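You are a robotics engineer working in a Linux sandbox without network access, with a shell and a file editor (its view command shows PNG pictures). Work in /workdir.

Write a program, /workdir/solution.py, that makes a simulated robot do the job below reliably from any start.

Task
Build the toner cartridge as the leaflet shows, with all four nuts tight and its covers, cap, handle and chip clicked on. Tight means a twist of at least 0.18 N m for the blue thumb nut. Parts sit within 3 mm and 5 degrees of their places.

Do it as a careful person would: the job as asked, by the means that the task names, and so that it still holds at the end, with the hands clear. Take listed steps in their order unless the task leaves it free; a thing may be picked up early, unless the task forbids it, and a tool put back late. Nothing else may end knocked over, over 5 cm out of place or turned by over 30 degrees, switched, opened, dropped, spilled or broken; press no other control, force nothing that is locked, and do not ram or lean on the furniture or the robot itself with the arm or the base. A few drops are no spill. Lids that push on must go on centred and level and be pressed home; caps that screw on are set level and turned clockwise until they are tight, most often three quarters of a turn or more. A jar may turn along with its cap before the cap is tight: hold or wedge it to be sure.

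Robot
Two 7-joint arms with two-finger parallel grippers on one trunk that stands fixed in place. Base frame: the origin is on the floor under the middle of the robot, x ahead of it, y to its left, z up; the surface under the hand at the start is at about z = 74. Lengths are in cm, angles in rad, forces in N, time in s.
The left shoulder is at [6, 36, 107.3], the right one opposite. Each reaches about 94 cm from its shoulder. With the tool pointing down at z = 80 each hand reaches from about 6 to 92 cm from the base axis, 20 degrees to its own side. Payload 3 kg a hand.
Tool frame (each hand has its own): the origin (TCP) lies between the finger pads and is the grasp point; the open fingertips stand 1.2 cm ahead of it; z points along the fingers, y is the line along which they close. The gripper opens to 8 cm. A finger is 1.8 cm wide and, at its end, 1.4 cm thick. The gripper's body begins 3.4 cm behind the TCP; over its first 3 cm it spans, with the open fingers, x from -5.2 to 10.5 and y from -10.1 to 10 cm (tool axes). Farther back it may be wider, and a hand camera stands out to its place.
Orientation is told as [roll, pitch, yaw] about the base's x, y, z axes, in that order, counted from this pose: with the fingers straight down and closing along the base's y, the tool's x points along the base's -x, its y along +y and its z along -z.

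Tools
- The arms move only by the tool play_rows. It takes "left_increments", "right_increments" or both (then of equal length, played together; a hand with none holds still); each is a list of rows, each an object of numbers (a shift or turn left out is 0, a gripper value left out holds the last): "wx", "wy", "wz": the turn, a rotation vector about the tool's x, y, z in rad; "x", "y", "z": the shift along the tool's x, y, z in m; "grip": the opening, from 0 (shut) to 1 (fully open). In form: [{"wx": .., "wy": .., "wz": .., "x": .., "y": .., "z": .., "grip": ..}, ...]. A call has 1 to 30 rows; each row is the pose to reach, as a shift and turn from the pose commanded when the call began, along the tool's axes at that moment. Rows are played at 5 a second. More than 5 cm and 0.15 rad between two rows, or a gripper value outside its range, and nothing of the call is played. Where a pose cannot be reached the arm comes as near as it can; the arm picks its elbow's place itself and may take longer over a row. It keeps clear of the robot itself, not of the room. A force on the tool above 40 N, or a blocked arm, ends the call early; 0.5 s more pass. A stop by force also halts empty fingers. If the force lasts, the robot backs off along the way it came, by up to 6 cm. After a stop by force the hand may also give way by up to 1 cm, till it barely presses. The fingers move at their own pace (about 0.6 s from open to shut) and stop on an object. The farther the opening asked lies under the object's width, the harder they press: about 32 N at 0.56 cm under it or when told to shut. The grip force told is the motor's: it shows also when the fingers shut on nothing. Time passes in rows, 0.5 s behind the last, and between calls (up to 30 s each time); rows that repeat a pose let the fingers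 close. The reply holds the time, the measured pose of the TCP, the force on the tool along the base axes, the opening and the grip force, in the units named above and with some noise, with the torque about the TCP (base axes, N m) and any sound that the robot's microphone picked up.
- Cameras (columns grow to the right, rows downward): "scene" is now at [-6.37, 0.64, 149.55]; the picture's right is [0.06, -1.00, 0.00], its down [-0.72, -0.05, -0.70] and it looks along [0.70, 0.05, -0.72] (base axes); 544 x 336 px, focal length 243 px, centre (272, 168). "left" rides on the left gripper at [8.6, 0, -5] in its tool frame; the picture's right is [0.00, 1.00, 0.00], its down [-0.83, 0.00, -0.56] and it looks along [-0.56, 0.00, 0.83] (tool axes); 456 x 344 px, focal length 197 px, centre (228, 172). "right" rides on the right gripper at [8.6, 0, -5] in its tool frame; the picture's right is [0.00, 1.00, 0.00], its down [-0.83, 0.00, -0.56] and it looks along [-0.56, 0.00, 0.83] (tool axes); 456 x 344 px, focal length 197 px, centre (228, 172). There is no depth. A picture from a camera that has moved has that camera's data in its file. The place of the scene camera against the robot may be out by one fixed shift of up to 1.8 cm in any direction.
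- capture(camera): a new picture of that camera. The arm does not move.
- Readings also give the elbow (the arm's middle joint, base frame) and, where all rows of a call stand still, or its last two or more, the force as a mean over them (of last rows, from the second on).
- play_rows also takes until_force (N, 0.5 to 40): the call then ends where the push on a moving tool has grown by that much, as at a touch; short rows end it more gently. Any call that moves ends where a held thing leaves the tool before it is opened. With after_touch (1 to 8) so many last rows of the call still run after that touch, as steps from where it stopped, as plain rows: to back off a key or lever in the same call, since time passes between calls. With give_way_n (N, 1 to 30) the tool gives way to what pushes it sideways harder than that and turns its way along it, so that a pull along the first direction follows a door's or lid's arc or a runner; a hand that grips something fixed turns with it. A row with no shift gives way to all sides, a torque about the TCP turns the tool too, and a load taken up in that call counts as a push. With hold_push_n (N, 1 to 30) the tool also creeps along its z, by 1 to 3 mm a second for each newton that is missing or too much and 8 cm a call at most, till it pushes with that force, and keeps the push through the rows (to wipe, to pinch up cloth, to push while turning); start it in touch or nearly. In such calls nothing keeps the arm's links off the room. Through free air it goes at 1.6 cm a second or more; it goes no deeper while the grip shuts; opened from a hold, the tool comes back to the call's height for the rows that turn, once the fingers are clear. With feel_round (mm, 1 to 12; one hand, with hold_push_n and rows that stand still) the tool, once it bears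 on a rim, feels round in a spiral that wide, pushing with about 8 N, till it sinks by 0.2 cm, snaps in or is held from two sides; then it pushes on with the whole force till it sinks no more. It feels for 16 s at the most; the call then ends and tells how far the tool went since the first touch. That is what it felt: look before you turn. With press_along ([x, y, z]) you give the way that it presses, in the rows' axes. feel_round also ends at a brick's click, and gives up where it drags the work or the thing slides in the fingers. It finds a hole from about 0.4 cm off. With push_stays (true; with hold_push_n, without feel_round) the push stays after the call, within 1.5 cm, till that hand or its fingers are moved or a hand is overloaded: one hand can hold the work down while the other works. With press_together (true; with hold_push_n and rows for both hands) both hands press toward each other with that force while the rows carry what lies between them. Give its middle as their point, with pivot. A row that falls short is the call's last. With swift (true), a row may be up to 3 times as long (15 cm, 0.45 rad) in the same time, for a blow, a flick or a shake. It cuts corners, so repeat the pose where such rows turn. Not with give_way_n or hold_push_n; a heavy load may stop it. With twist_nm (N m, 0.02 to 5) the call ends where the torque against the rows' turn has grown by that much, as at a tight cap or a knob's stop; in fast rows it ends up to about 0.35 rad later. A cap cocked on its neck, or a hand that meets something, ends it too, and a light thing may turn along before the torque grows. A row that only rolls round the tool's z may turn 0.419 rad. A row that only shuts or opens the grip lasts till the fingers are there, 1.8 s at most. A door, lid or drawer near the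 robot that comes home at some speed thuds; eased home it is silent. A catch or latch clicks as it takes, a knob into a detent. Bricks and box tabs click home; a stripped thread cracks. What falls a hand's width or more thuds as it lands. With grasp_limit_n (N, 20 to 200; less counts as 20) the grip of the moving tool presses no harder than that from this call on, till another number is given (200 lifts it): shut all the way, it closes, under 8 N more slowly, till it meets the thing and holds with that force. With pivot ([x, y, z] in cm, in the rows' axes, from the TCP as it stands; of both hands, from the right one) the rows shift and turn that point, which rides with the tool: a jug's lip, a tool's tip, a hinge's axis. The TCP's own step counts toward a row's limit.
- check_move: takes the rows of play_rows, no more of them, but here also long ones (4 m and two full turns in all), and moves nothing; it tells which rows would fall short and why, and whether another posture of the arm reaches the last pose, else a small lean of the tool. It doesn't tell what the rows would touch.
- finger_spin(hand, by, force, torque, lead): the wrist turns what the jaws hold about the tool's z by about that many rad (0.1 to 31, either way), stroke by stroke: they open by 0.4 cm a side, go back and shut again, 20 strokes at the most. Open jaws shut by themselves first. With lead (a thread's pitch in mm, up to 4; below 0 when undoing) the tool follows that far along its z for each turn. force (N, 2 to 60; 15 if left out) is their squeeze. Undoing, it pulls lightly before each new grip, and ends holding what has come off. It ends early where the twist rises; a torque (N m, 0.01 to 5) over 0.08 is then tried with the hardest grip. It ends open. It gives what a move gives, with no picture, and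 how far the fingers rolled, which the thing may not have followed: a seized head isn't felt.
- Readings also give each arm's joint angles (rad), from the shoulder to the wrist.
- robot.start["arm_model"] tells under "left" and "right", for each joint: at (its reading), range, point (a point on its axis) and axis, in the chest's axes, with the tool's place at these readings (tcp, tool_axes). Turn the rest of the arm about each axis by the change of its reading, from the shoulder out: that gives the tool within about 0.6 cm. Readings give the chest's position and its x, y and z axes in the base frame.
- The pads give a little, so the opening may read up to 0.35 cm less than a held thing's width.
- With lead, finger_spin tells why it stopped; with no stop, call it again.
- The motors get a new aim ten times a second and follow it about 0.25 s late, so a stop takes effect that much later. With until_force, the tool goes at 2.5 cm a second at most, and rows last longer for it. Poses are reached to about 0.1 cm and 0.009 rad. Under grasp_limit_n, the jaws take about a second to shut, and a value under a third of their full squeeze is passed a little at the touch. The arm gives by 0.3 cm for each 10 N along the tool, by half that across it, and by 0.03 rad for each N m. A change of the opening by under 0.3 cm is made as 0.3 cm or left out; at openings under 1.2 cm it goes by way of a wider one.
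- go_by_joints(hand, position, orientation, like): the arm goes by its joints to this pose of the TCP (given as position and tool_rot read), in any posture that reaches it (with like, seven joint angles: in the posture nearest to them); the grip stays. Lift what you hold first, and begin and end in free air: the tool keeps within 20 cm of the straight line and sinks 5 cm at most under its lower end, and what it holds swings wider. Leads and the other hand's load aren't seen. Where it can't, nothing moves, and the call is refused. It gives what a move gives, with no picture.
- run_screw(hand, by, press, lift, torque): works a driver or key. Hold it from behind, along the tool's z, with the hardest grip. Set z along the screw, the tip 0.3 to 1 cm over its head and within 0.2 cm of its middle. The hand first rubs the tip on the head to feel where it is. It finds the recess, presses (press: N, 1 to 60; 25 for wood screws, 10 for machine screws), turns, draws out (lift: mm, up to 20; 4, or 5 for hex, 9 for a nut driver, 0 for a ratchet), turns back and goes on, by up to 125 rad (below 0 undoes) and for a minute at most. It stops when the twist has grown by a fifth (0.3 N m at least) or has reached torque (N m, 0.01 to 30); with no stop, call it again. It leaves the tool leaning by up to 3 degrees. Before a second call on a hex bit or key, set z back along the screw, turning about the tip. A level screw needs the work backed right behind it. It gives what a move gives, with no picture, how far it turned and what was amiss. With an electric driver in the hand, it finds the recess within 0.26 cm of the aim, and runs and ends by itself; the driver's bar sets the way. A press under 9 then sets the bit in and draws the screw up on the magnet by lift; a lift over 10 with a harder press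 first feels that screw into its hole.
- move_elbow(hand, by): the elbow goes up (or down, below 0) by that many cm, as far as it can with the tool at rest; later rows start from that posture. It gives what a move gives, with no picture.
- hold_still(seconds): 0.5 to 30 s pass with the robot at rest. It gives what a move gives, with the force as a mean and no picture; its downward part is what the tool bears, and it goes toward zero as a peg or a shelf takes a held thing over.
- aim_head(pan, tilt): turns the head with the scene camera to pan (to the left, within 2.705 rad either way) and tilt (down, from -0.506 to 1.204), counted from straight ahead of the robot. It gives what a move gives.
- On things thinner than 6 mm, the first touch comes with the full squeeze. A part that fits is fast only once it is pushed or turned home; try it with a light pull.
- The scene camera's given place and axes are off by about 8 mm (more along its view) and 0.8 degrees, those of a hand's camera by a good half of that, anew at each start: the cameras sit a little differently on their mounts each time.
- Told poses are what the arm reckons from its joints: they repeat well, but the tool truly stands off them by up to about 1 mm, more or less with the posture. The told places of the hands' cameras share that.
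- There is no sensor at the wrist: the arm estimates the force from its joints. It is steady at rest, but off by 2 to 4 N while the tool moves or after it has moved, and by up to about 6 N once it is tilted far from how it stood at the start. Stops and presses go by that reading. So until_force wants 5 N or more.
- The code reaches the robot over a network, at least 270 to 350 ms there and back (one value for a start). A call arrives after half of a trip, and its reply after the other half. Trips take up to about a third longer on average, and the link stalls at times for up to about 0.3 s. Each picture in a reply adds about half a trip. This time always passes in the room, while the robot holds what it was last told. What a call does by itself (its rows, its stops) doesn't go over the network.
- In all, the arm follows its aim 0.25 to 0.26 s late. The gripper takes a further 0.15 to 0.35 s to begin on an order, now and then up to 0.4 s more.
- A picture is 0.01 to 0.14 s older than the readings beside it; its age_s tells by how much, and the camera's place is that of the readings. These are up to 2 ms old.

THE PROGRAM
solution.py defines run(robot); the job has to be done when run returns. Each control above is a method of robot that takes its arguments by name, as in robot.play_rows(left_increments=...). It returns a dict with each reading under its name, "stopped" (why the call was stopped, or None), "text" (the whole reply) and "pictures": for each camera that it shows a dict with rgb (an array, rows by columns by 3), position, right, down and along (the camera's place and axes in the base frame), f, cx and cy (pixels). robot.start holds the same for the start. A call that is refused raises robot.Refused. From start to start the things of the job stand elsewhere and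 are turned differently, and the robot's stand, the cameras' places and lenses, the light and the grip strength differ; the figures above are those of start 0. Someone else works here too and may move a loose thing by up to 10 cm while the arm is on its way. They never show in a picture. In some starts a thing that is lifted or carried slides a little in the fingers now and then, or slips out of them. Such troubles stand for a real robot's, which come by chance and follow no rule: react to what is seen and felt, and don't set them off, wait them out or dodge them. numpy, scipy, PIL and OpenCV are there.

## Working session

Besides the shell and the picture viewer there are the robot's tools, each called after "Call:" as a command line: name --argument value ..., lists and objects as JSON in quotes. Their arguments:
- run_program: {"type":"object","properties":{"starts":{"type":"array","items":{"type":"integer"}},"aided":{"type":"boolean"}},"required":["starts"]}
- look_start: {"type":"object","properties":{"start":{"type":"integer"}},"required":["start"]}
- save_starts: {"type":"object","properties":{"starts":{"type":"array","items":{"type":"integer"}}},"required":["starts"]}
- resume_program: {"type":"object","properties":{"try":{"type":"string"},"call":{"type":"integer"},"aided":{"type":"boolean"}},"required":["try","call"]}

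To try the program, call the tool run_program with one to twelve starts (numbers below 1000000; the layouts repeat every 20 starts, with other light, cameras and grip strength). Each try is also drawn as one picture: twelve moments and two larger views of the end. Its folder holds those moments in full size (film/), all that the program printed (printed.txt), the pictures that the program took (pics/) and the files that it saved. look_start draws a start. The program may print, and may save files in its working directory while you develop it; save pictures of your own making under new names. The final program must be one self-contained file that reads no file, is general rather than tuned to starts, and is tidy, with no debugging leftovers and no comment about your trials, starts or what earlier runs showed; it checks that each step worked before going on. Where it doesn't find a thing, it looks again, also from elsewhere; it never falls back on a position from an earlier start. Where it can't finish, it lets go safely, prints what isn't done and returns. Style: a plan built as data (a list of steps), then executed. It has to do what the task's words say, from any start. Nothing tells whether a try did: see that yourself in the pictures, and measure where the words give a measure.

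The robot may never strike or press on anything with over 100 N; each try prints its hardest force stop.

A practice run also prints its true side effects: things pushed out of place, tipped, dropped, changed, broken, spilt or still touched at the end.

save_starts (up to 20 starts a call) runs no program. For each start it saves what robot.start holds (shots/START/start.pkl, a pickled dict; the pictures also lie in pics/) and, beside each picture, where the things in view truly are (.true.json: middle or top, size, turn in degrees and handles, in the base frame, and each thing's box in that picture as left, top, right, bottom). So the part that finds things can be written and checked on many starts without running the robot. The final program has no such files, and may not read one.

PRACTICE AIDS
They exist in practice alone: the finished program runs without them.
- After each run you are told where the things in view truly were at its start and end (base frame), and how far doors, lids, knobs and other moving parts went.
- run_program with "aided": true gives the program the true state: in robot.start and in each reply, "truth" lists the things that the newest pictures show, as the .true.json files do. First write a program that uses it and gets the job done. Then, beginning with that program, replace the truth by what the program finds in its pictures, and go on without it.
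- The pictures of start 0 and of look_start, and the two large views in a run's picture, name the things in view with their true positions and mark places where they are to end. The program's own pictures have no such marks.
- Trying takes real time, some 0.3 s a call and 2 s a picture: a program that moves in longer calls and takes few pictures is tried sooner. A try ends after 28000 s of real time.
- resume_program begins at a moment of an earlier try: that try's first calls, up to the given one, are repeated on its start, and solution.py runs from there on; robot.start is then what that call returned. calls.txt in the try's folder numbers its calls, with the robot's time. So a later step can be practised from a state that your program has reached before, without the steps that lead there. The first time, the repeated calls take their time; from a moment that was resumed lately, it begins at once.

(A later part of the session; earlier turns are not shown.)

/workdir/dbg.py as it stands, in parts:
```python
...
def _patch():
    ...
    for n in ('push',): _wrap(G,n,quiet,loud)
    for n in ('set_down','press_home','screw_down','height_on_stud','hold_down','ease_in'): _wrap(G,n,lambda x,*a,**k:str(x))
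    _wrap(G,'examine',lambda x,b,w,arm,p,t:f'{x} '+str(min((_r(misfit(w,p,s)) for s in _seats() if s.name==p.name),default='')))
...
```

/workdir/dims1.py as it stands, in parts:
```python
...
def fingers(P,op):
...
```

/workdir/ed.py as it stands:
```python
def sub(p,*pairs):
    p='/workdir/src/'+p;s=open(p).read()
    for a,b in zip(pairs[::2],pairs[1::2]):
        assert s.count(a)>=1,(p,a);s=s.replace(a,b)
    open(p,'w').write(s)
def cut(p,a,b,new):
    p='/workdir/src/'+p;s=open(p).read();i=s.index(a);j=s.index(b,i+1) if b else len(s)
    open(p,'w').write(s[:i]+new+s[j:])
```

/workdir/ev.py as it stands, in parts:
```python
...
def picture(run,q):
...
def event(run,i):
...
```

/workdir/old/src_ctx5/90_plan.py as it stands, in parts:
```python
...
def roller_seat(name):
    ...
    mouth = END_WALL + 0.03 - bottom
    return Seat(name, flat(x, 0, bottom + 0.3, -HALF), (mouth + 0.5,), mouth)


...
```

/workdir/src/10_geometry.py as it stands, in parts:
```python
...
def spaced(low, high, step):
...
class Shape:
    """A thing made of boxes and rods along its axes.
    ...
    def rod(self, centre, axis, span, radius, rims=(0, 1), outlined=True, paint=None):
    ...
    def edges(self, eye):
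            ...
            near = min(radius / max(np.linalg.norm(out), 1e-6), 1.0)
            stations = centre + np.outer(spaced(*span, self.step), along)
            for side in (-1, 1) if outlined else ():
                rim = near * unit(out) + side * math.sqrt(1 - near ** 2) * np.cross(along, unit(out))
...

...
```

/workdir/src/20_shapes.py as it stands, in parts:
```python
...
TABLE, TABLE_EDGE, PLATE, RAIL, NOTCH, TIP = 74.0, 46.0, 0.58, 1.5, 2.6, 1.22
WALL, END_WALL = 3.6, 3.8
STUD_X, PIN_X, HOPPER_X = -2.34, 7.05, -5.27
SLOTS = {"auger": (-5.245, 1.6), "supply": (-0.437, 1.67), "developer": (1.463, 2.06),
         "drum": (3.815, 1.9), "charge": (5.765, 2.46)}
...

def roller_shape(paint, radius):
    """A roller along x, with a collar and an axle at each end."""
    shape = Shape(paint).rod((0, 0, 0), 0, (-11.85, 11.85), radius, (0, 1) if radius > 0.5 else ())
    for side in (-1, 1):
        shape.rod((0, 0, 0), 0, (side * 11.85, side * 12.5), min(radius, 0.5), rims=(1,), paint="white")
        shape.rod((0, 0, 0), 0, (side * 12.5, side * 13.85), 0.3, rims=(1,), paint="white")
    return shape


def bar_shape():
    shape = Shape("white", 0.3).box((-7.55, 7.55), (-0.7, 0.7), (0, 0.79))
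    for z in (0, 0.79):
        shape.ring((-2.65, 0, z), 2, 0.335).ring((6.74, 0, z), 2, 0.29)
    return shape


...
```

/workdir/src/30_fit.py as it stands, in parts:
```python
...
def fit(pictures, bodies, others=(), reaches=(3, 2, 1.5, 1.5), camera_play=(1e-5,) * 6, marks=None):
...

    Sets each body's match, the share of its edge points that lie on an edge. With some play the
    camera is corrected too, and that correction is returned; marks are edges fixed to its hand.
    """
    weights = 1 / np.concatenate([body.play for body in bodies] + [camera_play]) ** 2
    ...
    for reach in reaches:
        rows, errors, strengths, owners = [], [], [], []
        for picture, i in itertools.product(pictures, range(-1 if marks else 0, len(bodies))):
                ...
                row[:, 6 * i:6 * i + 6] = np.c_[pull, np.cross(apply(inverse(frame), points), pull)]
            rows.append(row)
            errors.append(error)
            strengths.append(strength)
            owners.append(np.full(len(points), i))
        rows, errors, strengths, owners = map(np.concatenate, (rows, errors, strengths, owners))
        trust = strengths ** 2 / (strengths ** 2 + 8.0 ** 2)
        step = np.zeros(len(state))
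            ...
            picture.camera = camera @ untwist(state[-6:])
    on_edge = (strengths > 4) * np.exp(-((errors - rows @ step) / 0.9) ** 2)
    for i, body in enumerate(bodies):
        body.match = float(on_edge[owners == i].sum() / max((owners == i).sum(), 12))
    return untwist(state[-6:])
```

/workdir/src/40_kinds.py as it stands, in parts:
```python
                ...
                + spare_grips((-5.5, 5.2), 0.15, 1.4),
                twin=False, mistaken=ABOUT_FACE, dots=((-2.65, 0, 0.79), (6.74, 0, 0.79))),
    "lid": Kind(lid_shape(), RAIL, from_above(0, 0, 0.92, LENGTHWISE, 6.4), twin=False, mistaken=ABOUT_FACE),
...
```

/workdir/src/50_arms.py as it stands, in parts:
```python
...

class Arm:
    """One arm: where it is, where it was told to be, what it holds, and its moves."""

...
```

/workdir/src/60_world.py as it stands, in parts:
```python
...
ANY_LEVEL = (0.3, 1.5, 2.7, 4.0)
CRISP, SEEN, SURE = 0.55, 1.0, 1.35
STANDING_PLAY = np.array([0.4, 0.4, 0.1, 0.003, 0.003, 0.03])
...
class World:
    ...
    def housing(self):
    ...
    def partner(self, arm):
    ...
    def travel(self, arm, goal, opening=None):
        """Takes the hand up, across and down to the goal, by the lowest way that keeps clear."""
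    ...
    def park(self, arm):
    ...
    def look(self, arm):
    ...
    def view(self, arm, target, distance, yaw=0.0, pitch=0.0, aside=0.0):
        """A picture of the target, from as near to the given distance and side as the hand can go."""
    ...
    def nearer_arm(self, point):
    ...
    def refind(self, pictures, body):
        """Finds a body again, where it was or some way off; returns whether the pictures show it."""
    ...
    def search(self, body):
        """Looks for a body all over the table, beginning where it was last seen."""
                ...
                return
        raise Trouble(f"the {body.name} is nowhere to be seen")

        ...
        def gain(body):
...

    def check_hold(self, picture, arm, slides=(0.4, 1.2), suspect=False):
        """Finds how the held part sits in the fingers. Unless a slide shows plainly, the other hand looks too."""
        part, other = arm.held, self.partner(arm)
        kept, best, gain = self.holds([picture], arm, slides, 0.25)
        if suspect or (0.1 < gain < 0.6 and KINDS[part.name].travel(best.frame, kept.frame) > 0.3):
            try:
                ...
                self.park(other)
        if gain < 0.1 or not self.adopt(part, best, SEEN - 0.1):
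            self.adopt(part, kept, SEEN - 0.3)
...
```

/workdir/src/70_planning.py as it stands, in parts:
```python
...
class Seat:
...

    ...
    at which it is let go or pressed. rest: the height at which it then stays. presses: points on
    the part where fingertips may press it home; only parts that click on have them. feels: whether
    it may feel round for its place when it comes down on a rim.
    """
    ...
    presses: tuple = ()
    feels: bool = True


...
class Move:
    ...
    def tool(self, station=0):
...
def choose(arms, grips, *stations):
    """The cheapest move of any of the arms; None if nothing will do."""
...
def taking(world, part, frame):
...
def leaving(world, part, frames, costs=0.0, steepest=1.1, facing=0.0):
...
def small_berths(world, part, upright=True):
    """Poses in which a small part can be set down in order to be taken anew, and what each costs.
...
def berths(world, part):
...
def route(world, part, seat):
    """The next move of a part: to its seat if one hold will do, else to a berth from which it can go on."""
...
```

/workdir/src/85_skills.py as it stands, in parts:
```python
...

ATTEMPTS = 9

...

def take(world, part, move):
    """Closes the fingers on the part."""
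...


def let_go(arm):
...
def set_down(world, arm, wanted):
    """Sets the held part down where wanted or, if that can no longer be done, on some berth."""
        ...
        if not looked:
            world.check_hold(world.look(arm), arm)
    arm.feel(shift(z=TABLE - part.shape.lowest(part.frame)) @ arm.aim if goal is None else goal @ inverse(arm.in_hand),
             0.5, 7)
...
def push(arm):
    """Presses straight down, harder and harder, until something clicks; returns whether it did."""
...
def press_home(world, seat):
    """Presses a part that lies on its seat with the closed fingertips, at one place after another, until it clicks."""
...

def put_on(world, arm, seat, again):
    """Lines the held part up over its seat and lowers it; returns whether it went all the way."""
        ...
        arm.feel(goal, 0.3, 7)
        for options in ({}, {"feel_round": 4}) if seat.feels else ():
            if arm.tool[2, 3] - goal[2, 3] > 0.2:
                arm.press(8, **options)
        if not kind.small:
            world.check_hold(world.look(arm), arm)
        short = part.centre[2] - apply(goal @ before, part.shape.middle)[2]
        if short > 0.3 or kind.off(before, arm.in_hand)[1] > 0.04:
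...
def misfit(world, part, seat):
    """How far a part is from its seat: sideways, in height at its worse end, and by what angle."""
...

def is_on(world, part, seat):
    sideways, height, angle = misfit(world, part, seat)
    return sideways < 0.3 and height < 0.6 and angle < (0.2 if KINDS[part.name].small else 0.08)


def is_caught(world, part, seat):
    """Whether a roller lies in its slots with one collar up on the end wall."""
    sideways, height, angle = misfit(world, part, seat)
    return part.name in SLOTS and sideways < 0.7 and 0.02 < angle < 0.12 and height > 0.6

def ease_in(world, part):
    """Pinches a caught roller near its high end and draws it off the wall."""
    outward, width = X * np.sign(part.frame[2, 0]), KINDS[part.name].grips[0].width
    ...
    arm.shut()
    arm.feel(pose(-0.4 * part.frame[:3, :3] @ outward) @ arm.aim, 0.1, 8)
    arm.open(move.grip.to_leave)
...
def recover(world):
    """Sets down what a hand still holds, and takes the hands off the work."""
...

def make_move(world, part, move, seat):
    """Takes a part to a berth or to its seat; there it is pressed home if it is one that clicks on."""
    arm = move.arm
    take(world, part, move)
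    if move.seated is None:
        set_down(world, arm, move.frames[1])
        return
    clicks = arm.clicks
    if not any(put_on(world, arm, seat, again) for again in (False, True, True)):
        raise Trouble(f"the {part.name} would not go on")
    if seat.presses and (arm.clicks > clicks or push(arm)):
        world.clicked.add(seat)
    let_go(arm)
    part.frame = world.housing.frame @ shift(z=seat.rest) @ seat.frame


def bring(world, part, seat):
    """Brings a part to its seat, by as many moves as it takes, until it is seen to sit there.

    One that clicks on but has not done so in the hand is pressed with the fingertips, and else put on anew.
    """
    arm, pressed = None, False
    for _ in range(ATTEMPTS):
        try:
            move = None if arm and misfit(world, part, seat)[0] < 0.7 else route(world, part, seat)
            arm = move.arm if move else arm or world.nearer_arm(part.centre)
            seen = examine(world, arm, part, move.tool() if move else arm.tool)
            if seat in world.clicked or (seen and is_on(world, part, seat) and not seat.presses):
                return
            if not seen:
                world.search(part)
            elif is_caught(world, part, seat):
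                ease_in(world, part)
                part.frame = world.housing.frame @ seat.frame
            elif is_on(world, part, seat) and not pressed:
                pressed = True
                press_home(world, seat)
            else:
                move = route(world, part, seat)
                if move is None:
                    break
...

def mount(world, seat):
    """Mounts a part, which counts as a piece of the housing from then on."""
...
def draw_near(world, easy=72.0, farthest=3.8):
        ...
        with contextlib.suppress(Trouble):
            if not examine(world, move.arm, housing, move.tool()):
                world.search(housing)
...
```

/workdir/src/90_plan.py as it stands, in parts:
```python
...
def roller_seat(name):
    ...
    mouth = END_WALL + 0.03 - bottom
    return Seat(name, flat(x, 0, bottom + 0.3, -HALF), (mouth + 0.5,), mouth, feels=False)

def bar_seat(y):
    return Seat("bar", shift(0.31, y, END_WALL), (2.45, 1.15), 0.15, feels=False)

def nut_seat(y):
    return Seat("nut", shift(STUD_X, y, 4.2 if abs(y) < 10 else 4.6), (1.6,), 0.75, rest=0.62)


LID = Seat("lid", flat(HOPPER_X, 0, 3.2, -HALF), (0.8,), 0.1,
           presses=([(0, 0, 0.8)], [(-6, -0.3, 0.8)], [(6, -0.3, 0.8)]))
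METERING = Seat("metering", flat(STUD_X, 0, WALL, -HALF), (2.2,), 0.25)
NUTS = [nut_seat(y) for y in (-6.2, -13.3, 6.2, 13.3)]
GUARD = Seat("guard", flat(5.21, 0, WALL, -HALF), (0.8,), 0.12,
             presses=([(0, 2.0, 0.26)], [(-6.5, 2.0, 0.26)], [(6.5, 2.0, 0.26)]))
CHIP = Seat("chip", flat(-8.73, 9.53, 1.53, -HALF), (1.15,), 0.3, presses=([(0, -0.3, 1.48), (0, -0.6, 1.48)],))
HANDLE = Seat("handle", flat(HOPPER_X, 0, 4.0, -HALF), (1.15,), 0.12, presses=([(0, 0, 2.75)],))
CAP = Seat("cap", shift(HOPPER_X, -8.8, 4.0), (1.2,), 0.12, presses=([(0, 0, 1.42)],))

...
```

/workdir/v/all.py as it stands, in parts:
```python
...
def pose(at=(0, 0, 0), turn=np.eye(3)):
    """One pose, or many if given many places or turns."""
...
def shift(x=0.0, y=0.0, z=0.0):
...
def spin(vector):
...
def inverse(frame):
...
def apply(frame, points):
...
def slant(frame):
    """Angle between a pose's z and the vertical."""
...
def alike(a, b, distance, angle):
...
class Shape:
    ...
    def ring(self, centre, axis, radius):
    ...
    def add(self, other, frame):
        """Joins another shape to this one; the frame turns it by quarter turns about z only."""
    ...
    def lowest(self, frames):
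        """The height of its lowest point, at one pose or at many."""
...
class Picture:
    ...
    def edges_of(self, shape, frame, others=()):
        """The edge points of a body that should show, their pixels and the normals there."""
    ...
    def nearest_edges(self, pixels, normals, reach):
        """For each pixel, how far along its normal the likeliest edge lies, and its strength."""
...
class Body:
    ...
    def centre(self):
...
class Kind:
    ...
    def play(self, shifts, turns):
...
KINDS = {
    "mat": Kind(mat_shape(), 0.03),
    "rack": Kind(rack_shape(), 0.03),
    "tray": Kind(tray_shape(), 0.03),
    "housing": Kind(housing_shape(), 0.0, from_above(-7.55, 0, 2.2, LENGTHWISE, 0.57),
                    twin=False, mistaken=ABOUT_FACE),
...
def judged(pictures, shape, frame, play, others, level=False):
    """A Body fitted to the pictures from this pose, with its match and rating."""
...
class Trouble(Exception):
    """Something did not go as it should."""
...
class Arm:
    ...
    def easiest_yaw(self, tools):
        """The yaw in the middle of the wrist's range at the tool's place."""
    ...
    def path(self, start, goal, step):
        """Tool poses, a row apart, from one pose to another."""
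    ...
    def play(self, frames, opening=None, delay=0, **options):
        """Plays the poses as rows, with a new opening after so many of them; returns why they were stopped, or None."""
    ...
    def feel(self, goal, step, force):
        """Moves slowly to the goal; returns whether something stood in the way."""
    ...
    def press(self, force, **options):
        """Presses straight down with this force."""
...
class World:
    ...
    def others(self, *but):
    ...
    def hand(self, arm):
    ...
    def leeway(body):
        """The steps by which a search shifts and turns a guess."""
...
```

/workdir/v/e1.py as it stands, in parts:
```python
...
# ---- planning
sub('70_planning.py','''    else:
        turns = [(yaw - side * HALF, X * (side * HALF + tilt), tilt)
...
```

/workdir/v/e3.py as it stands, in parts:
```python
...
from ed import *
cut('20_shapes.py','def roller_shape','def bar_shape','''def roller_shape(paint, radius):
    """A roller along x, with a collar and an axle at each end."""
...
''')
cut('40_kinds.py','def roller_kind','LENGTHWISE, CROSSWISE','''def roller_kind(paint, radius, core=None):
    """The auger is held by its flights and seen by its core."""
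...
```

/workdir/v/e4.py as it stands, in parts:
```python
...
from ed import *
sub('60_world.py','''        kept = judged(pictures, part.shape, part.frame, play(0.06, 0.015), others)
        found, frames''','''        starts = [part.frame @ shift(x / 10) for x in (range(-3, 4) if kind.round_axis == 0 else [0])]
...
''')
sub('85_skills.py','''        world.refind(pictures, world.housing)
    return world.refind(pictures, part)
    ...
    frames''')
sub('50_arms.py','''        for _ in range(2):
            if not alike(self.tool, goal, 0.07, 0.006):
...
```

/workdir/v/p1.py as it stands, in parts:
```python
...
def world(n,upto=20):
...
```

```bash
cd /workdir; export OMP_NUM_THREADS=1; python3 - <<'E'
from ed import *
cut('20_shapes.py','def roller_shape','def bar_shape','''def roller_shape(paint, radius):
    """A roller along x with an axle at each end. All but the thin auger have collars."""
    length, collar = (11.85, 12.5) if radius > 0.5 else (11.35, 12.35)
    shape = Shape(paint).rod((0, 0, 0), 0, (-length, length), radius, (0, 1) if radius > 0.5 else ())
    for side in (-1, 1):
        shape.rod((0, 0, 0), 0, (side * length, side * collar), min(radius, 0.5), rims=(1,), paint="white")
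        shape.rod((0, 0, 0), 0, (side * collar, side * 13.85), 0.3, rims=(1,), paint="white")
    return shape


''')
sub('10_geometry.py','''            stations = centre + np.outer(spaced(*span, self.step), along)
''','''            stations = centre + np.outer(spaced(*span, min(self.step, max((span[1] - span[0]) / 7, 0.16))), along)
''')
E
R="28_48 28_50 28_52 28_54 28_58 28_61 28_71 28_77"
python3 v/r1.py v/b_roll1.pkl auger,supply $R 26_40 26_41 26_45 26_51 &
python3 v/r1.py v/b_roll2.pkl developer,charge,drum $R 26_40 26_41 26_45 26_51; wait; python3 v/r2.py v/b_roll1.pkl v/b_roll2.pkl
```

```text
== v/b_roll1.pkl
auger     refind n 34 match 0.65 min 0.50 merit 1.47 p5 1.31 fails 0 |err| med [0.06 0.05 0.09] p90 [0.16 0.1  0.14] bad 28_61#11:0.6 26_40#19:0.7 26_40#28:2.1
auger     hold   n 53 match 0.48 min 0.00 merit 0.80 p5 0.00 slides 4 |err| med [0.07 0.03 0.07] p90 [2.04 0.06 0.23] bad 28_61#5:2.2 28_61#7:2.3 28_61#9:2.2 28_61#12:1.1 28_61#14:1.0 28_61#19:0.3 26_40#11:1.5 26_40#14:1.5 26_40#16:1.5 26_40#20:6.2 26_40#23:6.3 26_40#25:6
supply    refind n 24 match 0.83 min 0.69 merit 1.82 p5 1.59 fails 0 |err| med [0.05 0.04 0.04] p90 [0.12 0.07 0.16] bad 26_41#19:0.4
supply    hold   n 36 match 0.84 min 0.73 merit 1.49 p5 1.36 slides 2 |err| med [0.04 0.03 0.05] p90 [0.1  0.06 0.1 ] bad 
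== v/b_roll2.pkl
charge    refind n 24 match 0.75 min 0.54 merit 1.61 p5 1.36 fails 0 |err| med [0.05 0.04 0.1 ] p90 [0.11 0.1  0.29] bad 26_40#58:0.3 26_41#36:0.5 26_51#37:0.4
charge    hold   n 36 match 0.80 min 0.58 merit 1.18 p5 0.99 slides 1 |err| med [0.04 0.03 0.09] p90 [0.1  0.08 0.26] bad 28_77#27:0.4 28_77#29:0.4 26_40#59:0.3
developer refind n 23 match 0.67 min 0.55 merit 1.29 p5 1.10 fails 0 |err| med [0.04 0.09 0.1 ] p90 [0.12 0.18 0.23] bad 28_50#18:0.3 28_54#26:0.4 28_61#46:0.7
developer hold   n 33 match 0.69 min 0.52 merit 1.12 p5 0.89 slides 6 |err| med [0.04 0.03 0.03] p90 [0.09 0.07 0.16] bad 
drum      refind n 22 match 0.75 min 0.54 merit 1.72 p5 1.51 fails 0 |err| med [0.05 0.03 0.13] p90 [0.09 0.08 0.25] bad 28_77#36:0.3 26_40#67:0.3
drum      hold   n 31 match 0.78 min 0.52 merit 1.26 p5 1.06 slides 2 |err| med [0.04 0.04 0.06] p90 [0.08 0.09 0.21] bad 28_50#39:0.3
```

```bash
cd /workdir; export OMP_NUM_THREADS=1; cat > v/r5.py <<'E'
import sys;sys.path.insert(0,'/workdir')
from ev import *
def dm(ps,shape,frame,others,k=.6):
    t=n=0
    for p in ps:
        pts,px,nm=p.edges_of(shape,frame,others)
        if not len(px): continue
        e,s=p.nearest_edges(px,nm,1.5);r=k*shape.step*p.focal/np.linalg.norm(pts.mean(0)-p.eye)
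        wt=1/cKDTree(px).query_ball_point(px,max(r,1),return_length=True)
        t+=(wt*(s>4)*np.exp(-(e/.9)**2)).sum();n+=wt.sum()
    return t/max(n,1)
for run,i in (('28_58',151),('28_50',220),('28_50',221),('28_77',148),('28_54',145),('28_54',148),('28_48',151),('28_58',169),('28_50',239),('28_48',140),('28_48',147),('28_58',176)):
    e,w,ps,b=event(run,i);o=w.others(b);K=KINDS[b.name];s=f'{run} {i} {e["kind"]} {b.name}: '
    for nm,f in (('before',e['before']),('after',e['after'])):
        j=judged(ps,b.shape,f,K.play(.1,.015) if e['kind']=='hold' else .3*w.leeway(b),o)
        s+=f'{nm} slant {slant(j.frame):.2f} m {j.match:.2f} dm {dm(ps,b.shape,j.frame,o):.2f} r {j.rating:.2f} | '
    print(s)
E
python3 v/r5.py; S=300 python3 v/cr.py 5 5 28_50 221 28_77 148 28_58 169 28_50 239 28_48 151 140 147 28_58 176
```

```text
28_58 151 refind chip: before slant 1.58 m 0.66 dm 0.74 r 0.80 | after slant 1.03 m 0.66 dm 0.42 r 1.00 | 
28_50 220 refind chip: before slant 1.55 m 0.69 dm 0.76 r 0.81 | after slant 1.02 m 0.75 dm 0.49 r 1.07 | 
28_50 221 refind handle: before slant 1.51 m 0.75 dm 0.78 r 1.07 | after slant 1.52 m 0.75 dm 0.78 r 1.06 | 
28_77 148 refind handle: before slant 1.38 m 0.75 dm 0.77 r 1.06 | after slant 1.38 m 0.76 dm 0.77 r 1.08 | 
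28_54 145 hold handle: before slant 0.26 m 0.77 dm 0.76 r 0.60 | after slant 0.08 m 0.85 dm 0.83 r 0.98 | 
28_54 148 hold handle: before slant 0.26 m 0.85 dm 0.88 r 0.62 | after slant 0.10 m 0.89 dm 0.91 r 0.97 | 
28_48 151 hold chip: before slant 0.01 m 0.55 dm 0.62 r 0.66 | after slant 0.12 m 0.67 dm 0.71 r 0.75 | 
28_58 169 hold chip: before slant 0.40 m 0.56 dm 0.55 r 0.25 | after slant 0.13 m 0.87 dm 0.67 r 0.32 | 
28_50 239 hold chip: before slant 0.41 m 0.56 dm 0.57 r 0.16 | after slant 0.13 m 0.87 dm 0.73 r 0.36 | 
28_48 140 hold chip: before slant 1.57 m 0.51 dm 0.56 r 0.46 | after slant 1.62 m 0.63 dm 0.68 r 0.71 | 
28_48 147 hold chip: before slant 1.57 m 0.54 dm 0.55 r 0.65 | after slant 1.62 m 0.62 dm 0.64 r 0.74 | 
28_58 176 hold chip: before slant 0.01 m 0.64 dm 0.69 r 0.64 | after slant 0.12 m 0.77 dm 0.81 r 0.72 | 
```

View /workdir/v/e.png

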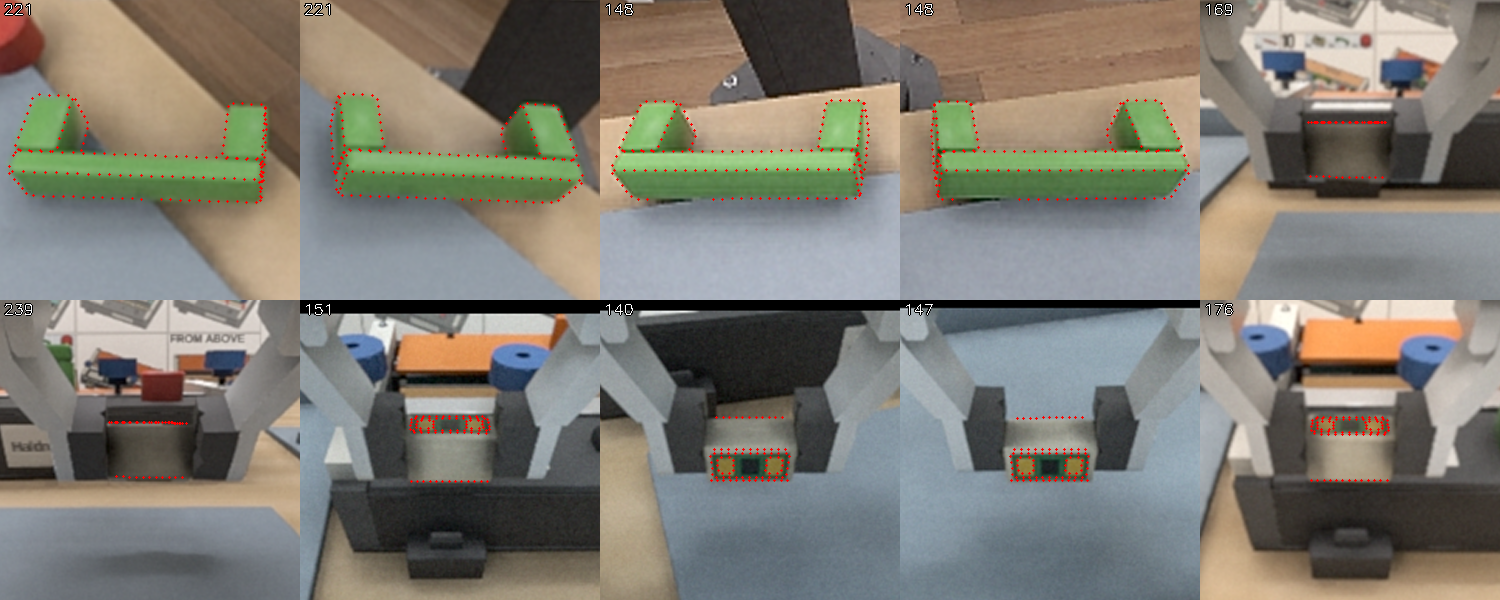

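```bash
cd /workdir; export OMP_NUM_THREADS=1; python3 - <<'E'
from ed import *
sub('30_fit.py','''    Sets each body's match, the share of its edge points that lie on an edge. With some play the
    camera is corrected too, and that correction is returned; marks are edges fixed to its hand.
''','''    Sets each body's match, the share of its edges that lie on one in the picture; edges that fall
    together there count once. With some play the camera is corrected too, and that correction is
    returned; marks are edges fixed to its hand.
''',
'rows, errors, strengths, owners = [], [], [], []','found = []',
'''            rows.append(row)
            errors.append(error)
            strengths.append(strength)
            owners.append(np.full(len(points), i))
        rows, errors, strengths, owners = map(np.concatenate, (rows, errors, strengths, owners))
''','''            crowd = cKDTree(pixels).query_ball_point(pixels, 0.12 * picture.focal / local[:, 2], return_length=True)
            found.append((row, error, strength, 1 / np.maximum(crowd, 1), np.full(len(points), i)))
        rows, errors, strengths, shares, owners = map(np.concatenate, zip(*found))
''',
'''    on_edge = (strengths > 4) * np.exp(-((errors - rows @ step) / 0.9) ** 2)
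''','''    on_edge = shares * (strengths > 4) * np.exp(-((errors - rows @ step) / 0.9) ** 2)
''',
'max((owners == i).sum(), 12)','max(shares[owners == i].sum(), 12)')
E
R="28_48 28_50 28_52 28_54 28_58 28_61 28_71 28_77"
(python3 v/r1.py v/c_small.pkl chip,handle,cap,nut $R;  python3 v/r1.py v/c_long.pkl bar,lid,metering,guard $R ) &
python3 v/r1.py v/c_roll.pkl auger,developer,charge $R ; python3 v/r1.py v/c_h.pkl housing 28_48 28_54 28_58; wait; python3 v/r2.py v/c_*.pkl; grep -hE "(track|refind) #[0-9]+ housing" runs/028_start{48,54,58}/log.txt | sed -E 's/.*(track|refind) #[0-9]+ housing (True|False) ([0-9.]+)\/.*/\1 \2 \3/' | sort | awk '{k=$1" "$2; n[k]++; v[k,n[k]]=$3} END{for(k in n) print k, n[k], "min", v[k,1], "med", v[k,int(n[k]/2)+1]}'
```

```text
== v/c_h.pkl
housing   refind n 69 match 0.70 min 0.00 merit 1.56 p5 1.25 fails 2 |err| med [0.03 0.05 0.08] p90 [0.08 0.17 0.46] bad 28_48#101:0.3 28_48#110:0.4 28_48#117:0.4 28_48#137:0.4 28_48#157:0.4 28_48#162:0.4 28_48#168:0.4 28_48#175:0.5 28_54#90:0.3 28_54#96:0.4 28_54#103:0.
housing   track  n149 match 0.66 min 0.00 merit 1.02 p5 0.74 fails 1 |err| med [0.04 0.06 0.23] p90 [0.11 0.19 0.47] bad 28_48#63:0.6 28_48#100:0.4 28_48#105:0.4 28_48#107:0.5 28_48#109:0.5 28_48#114:0.4 28_48#116:0.5 28_48#119:0.4 28_48#120:0.4 28_48#121:0.5 28_48#122:0
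== v/c_long.pkl
bar       refind n 30 match 0.79 min 0.62 merit 2.16 p5 2.01 fails 0 |err| med [0.03 0.04 0.05] p90 [0.09 0.11 0.11] bad 
bar       hold   n122 match 0.87 min 0.67 merit 1.65 p5 1.36 slides 9 |err| med [0.04 0.04 0.03] p90 [0.11 0.09 0.07] bad 
guard     refind n 13 match 0.89 min 0.79 merit 2.16 p5 2.09 fails 0 |err| med [0.03 0.06 0.03] p90 [0.09 0.16 0.16] bad 
guard     hold   n 21 match 0.80 min 0.68 merit 1.60 p5 1.36 slides 1 |err| med [0.06 0.04 0.04] p90 [0.09 0.11 0.11] bad 
lid       refind n 12 match 0.83 min 0.69 merit 1.79 p5 1.52 fails 0 |err| med [0.03 0.03 0.04] p90 [0.08 0.06 0.09] bad 
lid       hold   n 19 match 0.74 min 0.62 merit 1.40 p5 1.19 slides 0 |err| med [0.04 0.01 0.03] p90 [0.11 0.07 0.08] bad 
metering  refind n 12 match 0.84 min 0.78 merit 2.03 p5 1.60 fails 0 |err| med [0.05 0.02 0.05] p90 [0.07 0.07 0.07] bad 
metering  hold   n 18 match 0.90 min 0.71 merit 1.65 p5 1.44 slides 0 |err| med [0.05 0.02 0.04] p90 [0.13 0.05 0.08] bad 
== v/c_roll.pkl
auger     refind n 23 match 0.66 min 0.58 merit 1.48 p5 1.40 fails 0 |err| med [0.03 0.04 0.08] p90 [0.16 0.08 0.15] bad 28_61#4:0.7 28_61#11:0.5
auger     hold   n 32 match 0.49 min 0.00 merit 0.82 p5 0.00 slides 4 |err| med [0.06 0.02 0.04] p90 [1.08 0.07 0.22] bad 28_61#5:2.2 28_61#7:2.3 28_61#9:2.2 28_61#12:1.1 28_61#14:1.0 28_61#19:0.3
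charge    refind n 14 match 0.79 min 0.54 merit 1.66 p5 1.36 fails 0 |err| med [0.05 0.03 0.09] p90 [0.08 0.08 0.2 ] bad 
charge    hold   n 21 match 0.85 min 0.65 merit 1.27 p5 1.09 slides 0 |err| med [0.04 0.03 0.1 ] p90 [0.1  0.08 0.25] bad 28_77#27:0.4 28_77#29:0.4
developer refind n 15 match 0.70 min 0.56 merit 1.24 p5 1.12 fails 0 |err| med [0.07 0.08 0.1 ] p90 [0.29 0.18 0.27] bad 28_50#18:0.3 28_54#26:0.4 28_61#46:0.7
developer hold   n 21 match 0.71 min 0.52 merit 1.21 p5 1.04 slides 7 |err| med [0.02 0.02 0.04] p90 [0.09 0.08 0.17] bad 28_48#22:0.4
== v/c_small.pkl
cap       refind n 12 match 0.82 min 0.72 merit 2.22 p5 2.10 fails 0 |err| med [0.04 0.03 0.1 ] p90 [0.09 0.08 0.16] bad  tilted 
cap       hold   n 12 match 0.83 min 0.61 merit 1.78 p5 1.52 slides 0 |err| med [0.05 0.03 0.12] p90 [0.08 0.07 0.19] bad 
chip      refind n 26 match 0.75 min 0.70 merit 1.64 p5 1.50 fails 0 |err| med [0.05 0.04 0.03] p90 [0.05 0.04 0.03] bad  tilted 
chip      hold   n 30 match 0.77 min 0.61 merit 1.49 p5 1.08 slides 7
handle    refind n 21 match 0.75 min 0.66 merit 1.85 p5 1.72 fails 0 tilted 28_50#221 28_77#148
handle    hold   n 21 match 0.68 min 0.44 merit 1.46 p5 1.08 slides 7 |err| med [0.01 0.03 0.06] p90 [0.01 0.03 0.06] bad 
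nut       refind n 50 match 0.88 min 0.67 merit 2.08 p5 1.88 fails 0 |err| med [0.03 0.04 0.06] p90 [0.09 0.1  0.1 ] bad  tilted 
nut       hold   n 49 match 0.86 min 0.60 merit 1.57 p5 1.35 slides 2 |err| med [0.04 0.04 0.06] p90 [0.1  0.1  0.13] bad 
refind False 1 min 0.64 med 0.64
track True 148 min 0.49 med 0.66
refind True 68 min 0.55 med 0.70
track False 1 min 0.49 med 0.49
```

```bash
cd /workdir; export OMP_NUM_THREADS=1; python3 - <<'E'
from ed import *
sub('20_shapes.py','STUD_X, PIN_X, HOPPER_X = -2.34, 7.05, -5.27','STUD_X, PIN_X, HOPPER_X = -2.34, 7.05, -5.27')
sub('60_world.py','''    def check_hold(self, picture, arm, slides=(0.4, 1.2), suspect=False):
        """Finds how the held part sits in the fingers. Unless a slide shows plainly, the other hand looks too."""
''','''    def check_hold(self, picture, arm, slides=(0.4, 1.2), least=0.1, suspect=False):
        """Finds how the held part sits in the fingers.

        A slide has to win by the least gain. Unless it shows plainly, the other hand looks too.
        """
''','(0.1 < gain < 0.6 and','(least < gain < PLAIN and','if gain < 0.1 or not','if gain < least or not',
'CRISP, SEEN, SURE = 0.55, 1.0, 1.35','CRISP, SEEN, SURE, PLAIN = 0.55, 1.0, 1.35, 0.6')
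sub('70_planning.py','''Only parts''' if False else '''only parts that click on have them. feels: whether
    it may feel round for its place when it comes down on a rim.''','''only parts that click on have them. seek: how it
    finds its place when it comes down on a rim.''','    feels: bool = True\n','    seek: Callable = None\n')
cut('70_planning.py','''    if not kind.small:
        return None
''',None,'''    return aside(world, part, *small_berths(world, part, upright=False)) if kind.small else None


def aside(world, part, frames, costs):
    """The cheapest move of a part to one of these berths that is not where it lies already."""
    there = leaving(world, part, frames, costs + 9 * alike(frames, part.frame, 4, 0.6))
    return choose(world.arms, KINDS[part.name].grips, taking(world, part, part.frame), there)
''')
cut('85_skills.py','ATTEMPTS = 9','def take(','''ATTEMPTS = 12


def examine(world, arm, part, yaw):
    """Looks closely at a part from two places, and at the housing if the part is on it; returns whether it is seen.

    A part at about the height at which it would rest in the rack or on a plate is taken to rest there.
    """
    small = KINDS[part.name].small
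    world.park(world.partner(arm))
    distance, pitch = (16, 0.1) if small else (20, 0.4)
    pictures = [world.view(arm, part.centre, distance, yaw, pitch, offset) for offset in (-5.5, 5.5)]
    if part is not world.housing and math.dist(part.centre, world.housing.centre) < 17:
        world.refind(pictures, world.housing)
    seen = world.refind(pictures, part)
    above_notch, above_plate = part.centre[2] - TABLE - NOTCH, part.shape.lowest(part.frame) - TABLE - PLATE
    if part.name in SLOTS and abs(above_notch) < 0.5 and math.dist(part.centre, world.standing["rack"].centre) < 13:
        part.frame = shift(z=-above_notch) @ part.frame
    elif small and abs(above_plate) < 0.2:
        part.frame = shift(z=-above_plate) @ part.frame
    return seen


''')
sub('85_skills.py','''            world.check_hold(world.look(arm), arm)
    arm.feel(shift''','''            world.check_hold(world.look(arm), arm, least=PLAIN)
    arm.feel(shift''',
'''def put_on(world''','''def is_short(arm, goal):
    return arm.tool[2, 3] - goal[2, 3] > 0.2


def feel_round(arm, goal):
    """Presses on a part that stands on a rim and, if it still does not sink, feels round for its place."""
    for options in ({}, {"feel_round": 4}):
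        if is_short(arm, goal):
            arm.press(8, **options)


def swing(arm, goal):
    """Swings a bar that is on its stud a little each way, till its other hole finds the pin."""
    stud = pose(apply(arm.held.frame, BAR_HOLES[0] * X))
    for turn in (0.012, -0.012, 0.025, -0.025):
        if is_short(arm, goal):
            turned = stud @ spin(Z * turn) @ inverse(stud) @ goal
            touching = shift(z=arm.tool[2, 3] - goal[2, 3] - 0.1) @ turned
            arm.play(arm.path(arm.aim, touching, 0.05) + arm.path(touching, turned, 0.1), until_force=6)


def put_on(world''',
'''        for options in ({}, {"feel_round": 4}) if seat.feels else ():
            if arm.tool[2, 3] - goal[2, 3] > 0.2:
                arm.press(8, **options)
''','''        if seat.seek:
            seat.seek(arm, goal)
''',
'''def is_on(world, part, seat):
    sideways, height, angle = misfit(world, part, seat)
    return sideways < 0.3 and height < 0.6 and angle < (0.2 if KINDS[part.name].small else 0.08)
''','''def is_on(world, part, seat):
    """Whether a part lies on its seat. A roller that is low enough can only be in its slots."""
    limits = (1.2 if part.name in SLOTS else 0.3, 0.6, 0.2 if KINDS[part.name].small else 0.08)
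    return np.less(misfit(world, part, seat), limits).all()
''','sideways < 0.7 and 0.02','sideways < 1.0 and 0.02',
'''"""Pinches a caught roller near its high end and draws it off the wall."""''','''"""Pinches a caught roller near its high end, and lifts and draws it off the wall."""''',
'pose(-0.4 * part.frame[:3, :3] @ outward) @ arm.aim, 0.1, 8)','pose(0.3 * Z - 0.6 * part.frame[:3, :3] @ outward) @ arm.aim, 0.1, 8)',
'examine(world, move.arm, housing, move.tool())','examine(world, move.arm, housing, move.arm.yaw(move.tool()))')
cut('85_skills.py','def make_move(','def mount(','''def make_move(world, part, move, seat):
    """Takes a part to a berth or to its seat; there it is pressed home if it is one that clicks on."""
    arm = move.arm
    take(world, part, move)
    if move.seated is None:
        set_down(world, arm, move.frames[1])
        return
    clicks = arm.clicks
    if not any(put_on(world, arm, seat, again) for again in (False, True, True)):
        raise Trouble(f"the {part.name} would not go on")
    if seat.presses and (arm.clicks > clicks or push(arm)):
        world.clicked.add(seat)
    let_go(arm)
    part.frame = world.housing.frame @ shift(z=seat.rest) @ seat.frame


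def make_room(world, part):
    """Moves a neighbour away from a part that can't be got at."""
    def way_out(other):
        sets = [berths(world, other)] + ([small_berths(world, other, upright=False)] if KINDS[other.name].small else [])
        frames, costs = map(np.concatenate, zip(*sets))
        return aside(world, other, frames, costs + 9 * alike(frames, part.frame, 10, math.pi))

    gaps = {other: other.shape.distance(apply(inverse(other.frame), [part.centre]))[0] for other in world.loose}
    for other in sorted((other for other in gaps if other is not part and gaps[other] < 8), key=gaps.get):
        move = way_out(other)
        if move and examine(world, move.arm, other, move.arm.yaw(move.tool())) and (move := way_out(other)):
            world.park(world.partner(move.arm))
            return make_move(world, other, move, None)


def bring(world, part, seat):
    """Brings a part to its seat, by as many moves as it takes, until it is seen to sit there.

    One that clicks on but has not done so in the hand is pressed with the fingertips, and else put
    on anew. One that can't be got at is looked at from other sides, and room is made around it.
    """
    arm, pressed, stuck = None, False, 0
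    for _ in range(ATTEMPTS):
        try:
            move = None if stuck or (arm and misfit(world, part, seat)[0] < 0.7) else route(world, part, seat)
            arm, expected = move.arm if move else arm or world.nearer_arm(part.centre), part.frame
            yaw = arm.easiest_yaw(expected) + (-1) ** stuck if stuck else arm.yaw(move.tool() if move else arm.tool)
            seen = examine(world, arm, part, yaw)
            if seat in world.clicked or (seen and is_on(world, part, seat) and not seat.presses):
                return
            if not seen:
                world.search(part)
            elif is_caught(world, part, seat):
                ease_in(world, part)
                part.frame = world.housing.frame @ seat.frame
            elif is_on(world, part, seat) and not pressed:
                pressed = True
                press_home(world, seat)
            elif KINDS[part.name].travel(part.frame, expected) < 3:
                move = route(world, part, seat)
                stuck = 0 if move else stuck + 1
                if move and move.arm is arm:
                    pressed = False
                    make_move(world, part, move, seat)
                elif stuck in (2, 3):
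                    make_room(world, part)
                elif stuck > 3:
                    break
                arm = move.arm if move else arm
        except Trouble as trouble:
            print(f"  {trouble}")
            recover(world)
    raise Trouble(f"the {part.name} could not be brought to its place")


''')
sub('20_shapes.py','''        shape.ring((-2.65, 0, z), 2, 0.335).ring((6.74, 0, z), 2, 0.29)''','''        shape.ring((BAR_HOLES[0], 0, z), 2, 0.335).ring((BAR_HOLES[1], 0, z), 2, 0.29)''',
'STUD_X, PIN_X, HOPPER_X = -2.34, 7.05, -5.27\n','STUD_X, PIN_X, HOPPER_X, BAR_HOLES = -2.34, 7.05, -5.27, (-2.65, 6.74)\n')
sub('40_kinds.py','dots=((-2.65, 0, 0.79), (6.74, 0, 0.79))','dots=tuple((x, 0, 0.79) for x in BAR_HOLES)')
sub('90_plan.py',', mouth, feels=False)',', mouth)','0.15, feels=False)','0.15, seek=swing)','0.75, rest=0.62)','0.75, rest=0.62, seek=feel_round)',
'(0.8,), 0.1,\n','(0.8,), 0.1, seek=feel_round,\n','(2.2,), 0.25)','(2.2,), 0.25, seek=feel_round)','(0.8,), 0.12,\n','(0.8,), 0.12, seek=feel_round,\n',
'(1.15,), 0.3, presses','(1.15,), 0.3, seek=feel_round,\n            presses','(1.15,), 0.12, presses','(1.15,), 0.12, seek=feel_round, presses','(1.2,), 0.12, presses','(1.2,), 0.12, seek=feel_round, presses')
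E
grep -n "aside" src/*.py; cat resume.py | head -40; cat only.sh; cat v/x_quick.py
```

```text
src/60_world.py:108:    def view(self, arm, target, distance, yaw=0.0, pitch=0.0, aside=0.0):
src/60_world.py:113:        tool, room = tool @ pose(aside * Y - apply(arm.mount, distance * Z)), self.room_for(arm, opening)
src/60_world.py:227:            pictures = [self.view(arm, place, 27, 0, 0.3, aside) for aside in (-6, 6)]
src/70_planning.py:209:    return aside(world, part, *small_berths(world, part, upright=False)) if kind.small else None
src/70_planning.py:212:def aside(world, part, frames, costs):
src/85_skills.py:281:        return aside(world, other, frames, costs + 9 * alike(frames, part.frame, 10, math.pi))
# python3 resume.py runs/NNN_startS first [last [event]] -> builds solution.py to go on from that step (or event)
import sys,pickle,base64,os
d=pickle.load(open(sys.argv[1]+'/states.pkl','rb'))[int(sys.argv[2])]
if len(sys.argv)>4:
    e=pickle.load(open(sys.argv[1]+'/events.pkl','rb'))[int(sys.argv[4])];d=dict(call=e['n'],snap=e['snap'])
d['first']=int(sys.argv[2]);d['last']=int(sys.argv[3]) if len(sys.argv)>3 else 99
open('/workdir/v/dbg_r.py','w').write(open('/workdir/dbg.py').read().replace('_STATE = None','_STATE = '+repr(base64.b64encode(pickle.dumps(d)))))
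os.system('python3 /workdir/build.py /workdir/v/dbg_r.py');print('call',d['call'])
#!/bin/bash
# only.sh "<expr of x,y -> steps>" [extra debug file]
cd /workdir; sed "s/^_ONLY = None/_ONLY = lambda x,y: $1/" dbg.py > v/dbg_o.py; python3 build.py v/dbg_o.py $2
def _extra(world):
    G=globals();real=G['stroke'];call=Arm.call
    G['stroke']=lambda arm:real(arm) or True
    def c(self,control,**k):
        if control=='finger_spin': return dict(stopped='torque asked for')
        return call(self,control,**k)
    Arm.call=c
    h=G['height_on_stud']
    G['height_on_stud']=lambda *a:0*h(*a)
```

```bash
cd /workdir; export OMP_NUM_THREADS=1; python3 - <<'E'
from ed import *
sub('70_planning.py','return aside(world','return move_away(world','def aside(world','def move_away(world')
sub('85_skills.py','return aside(world','return move_away(world','''        except Trouble as trouble:
            print(f"  {trouble}")
            recover(world)
    raise Trouble(f"the {part.name} could''','''        except Lost:
            raise
        except Trouble as trouble:
            print(f"  {trouble}")
            recover(world)
    raise Trouble(f"the {part.name} could''')
sub('50_arms.py','''class Arm:''','''class Lost(Trouble):
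    """A thing is nowhere to be seen."""


class Arm:''')
sub('60_world.py','raise Trouble(f"the {body.name} is nowhere','raise Lost(f"the {body.name} is nowhere')
E
sed -i "s/for n in ('set_down','press_home'/for n in ('make_room','set_down','press_home'/" dbg.py
cat > v/x_room.py <<'E'
def _extra(world):
    G=globals();real=G['route'];n=[0]
    def route(w,p,s):
        if p.name=='lid' and n[0]<3: n[0]+=1;return None
        return real(w,p,s)
    G['route']=route
E
python3 resume.py runs/028_start50 8 9; cat v/x_room.py >> v/dbg_r.py; python3 build.py v/dbg_r.py
```

```text
2368 lines
call 150
2374 lines
```

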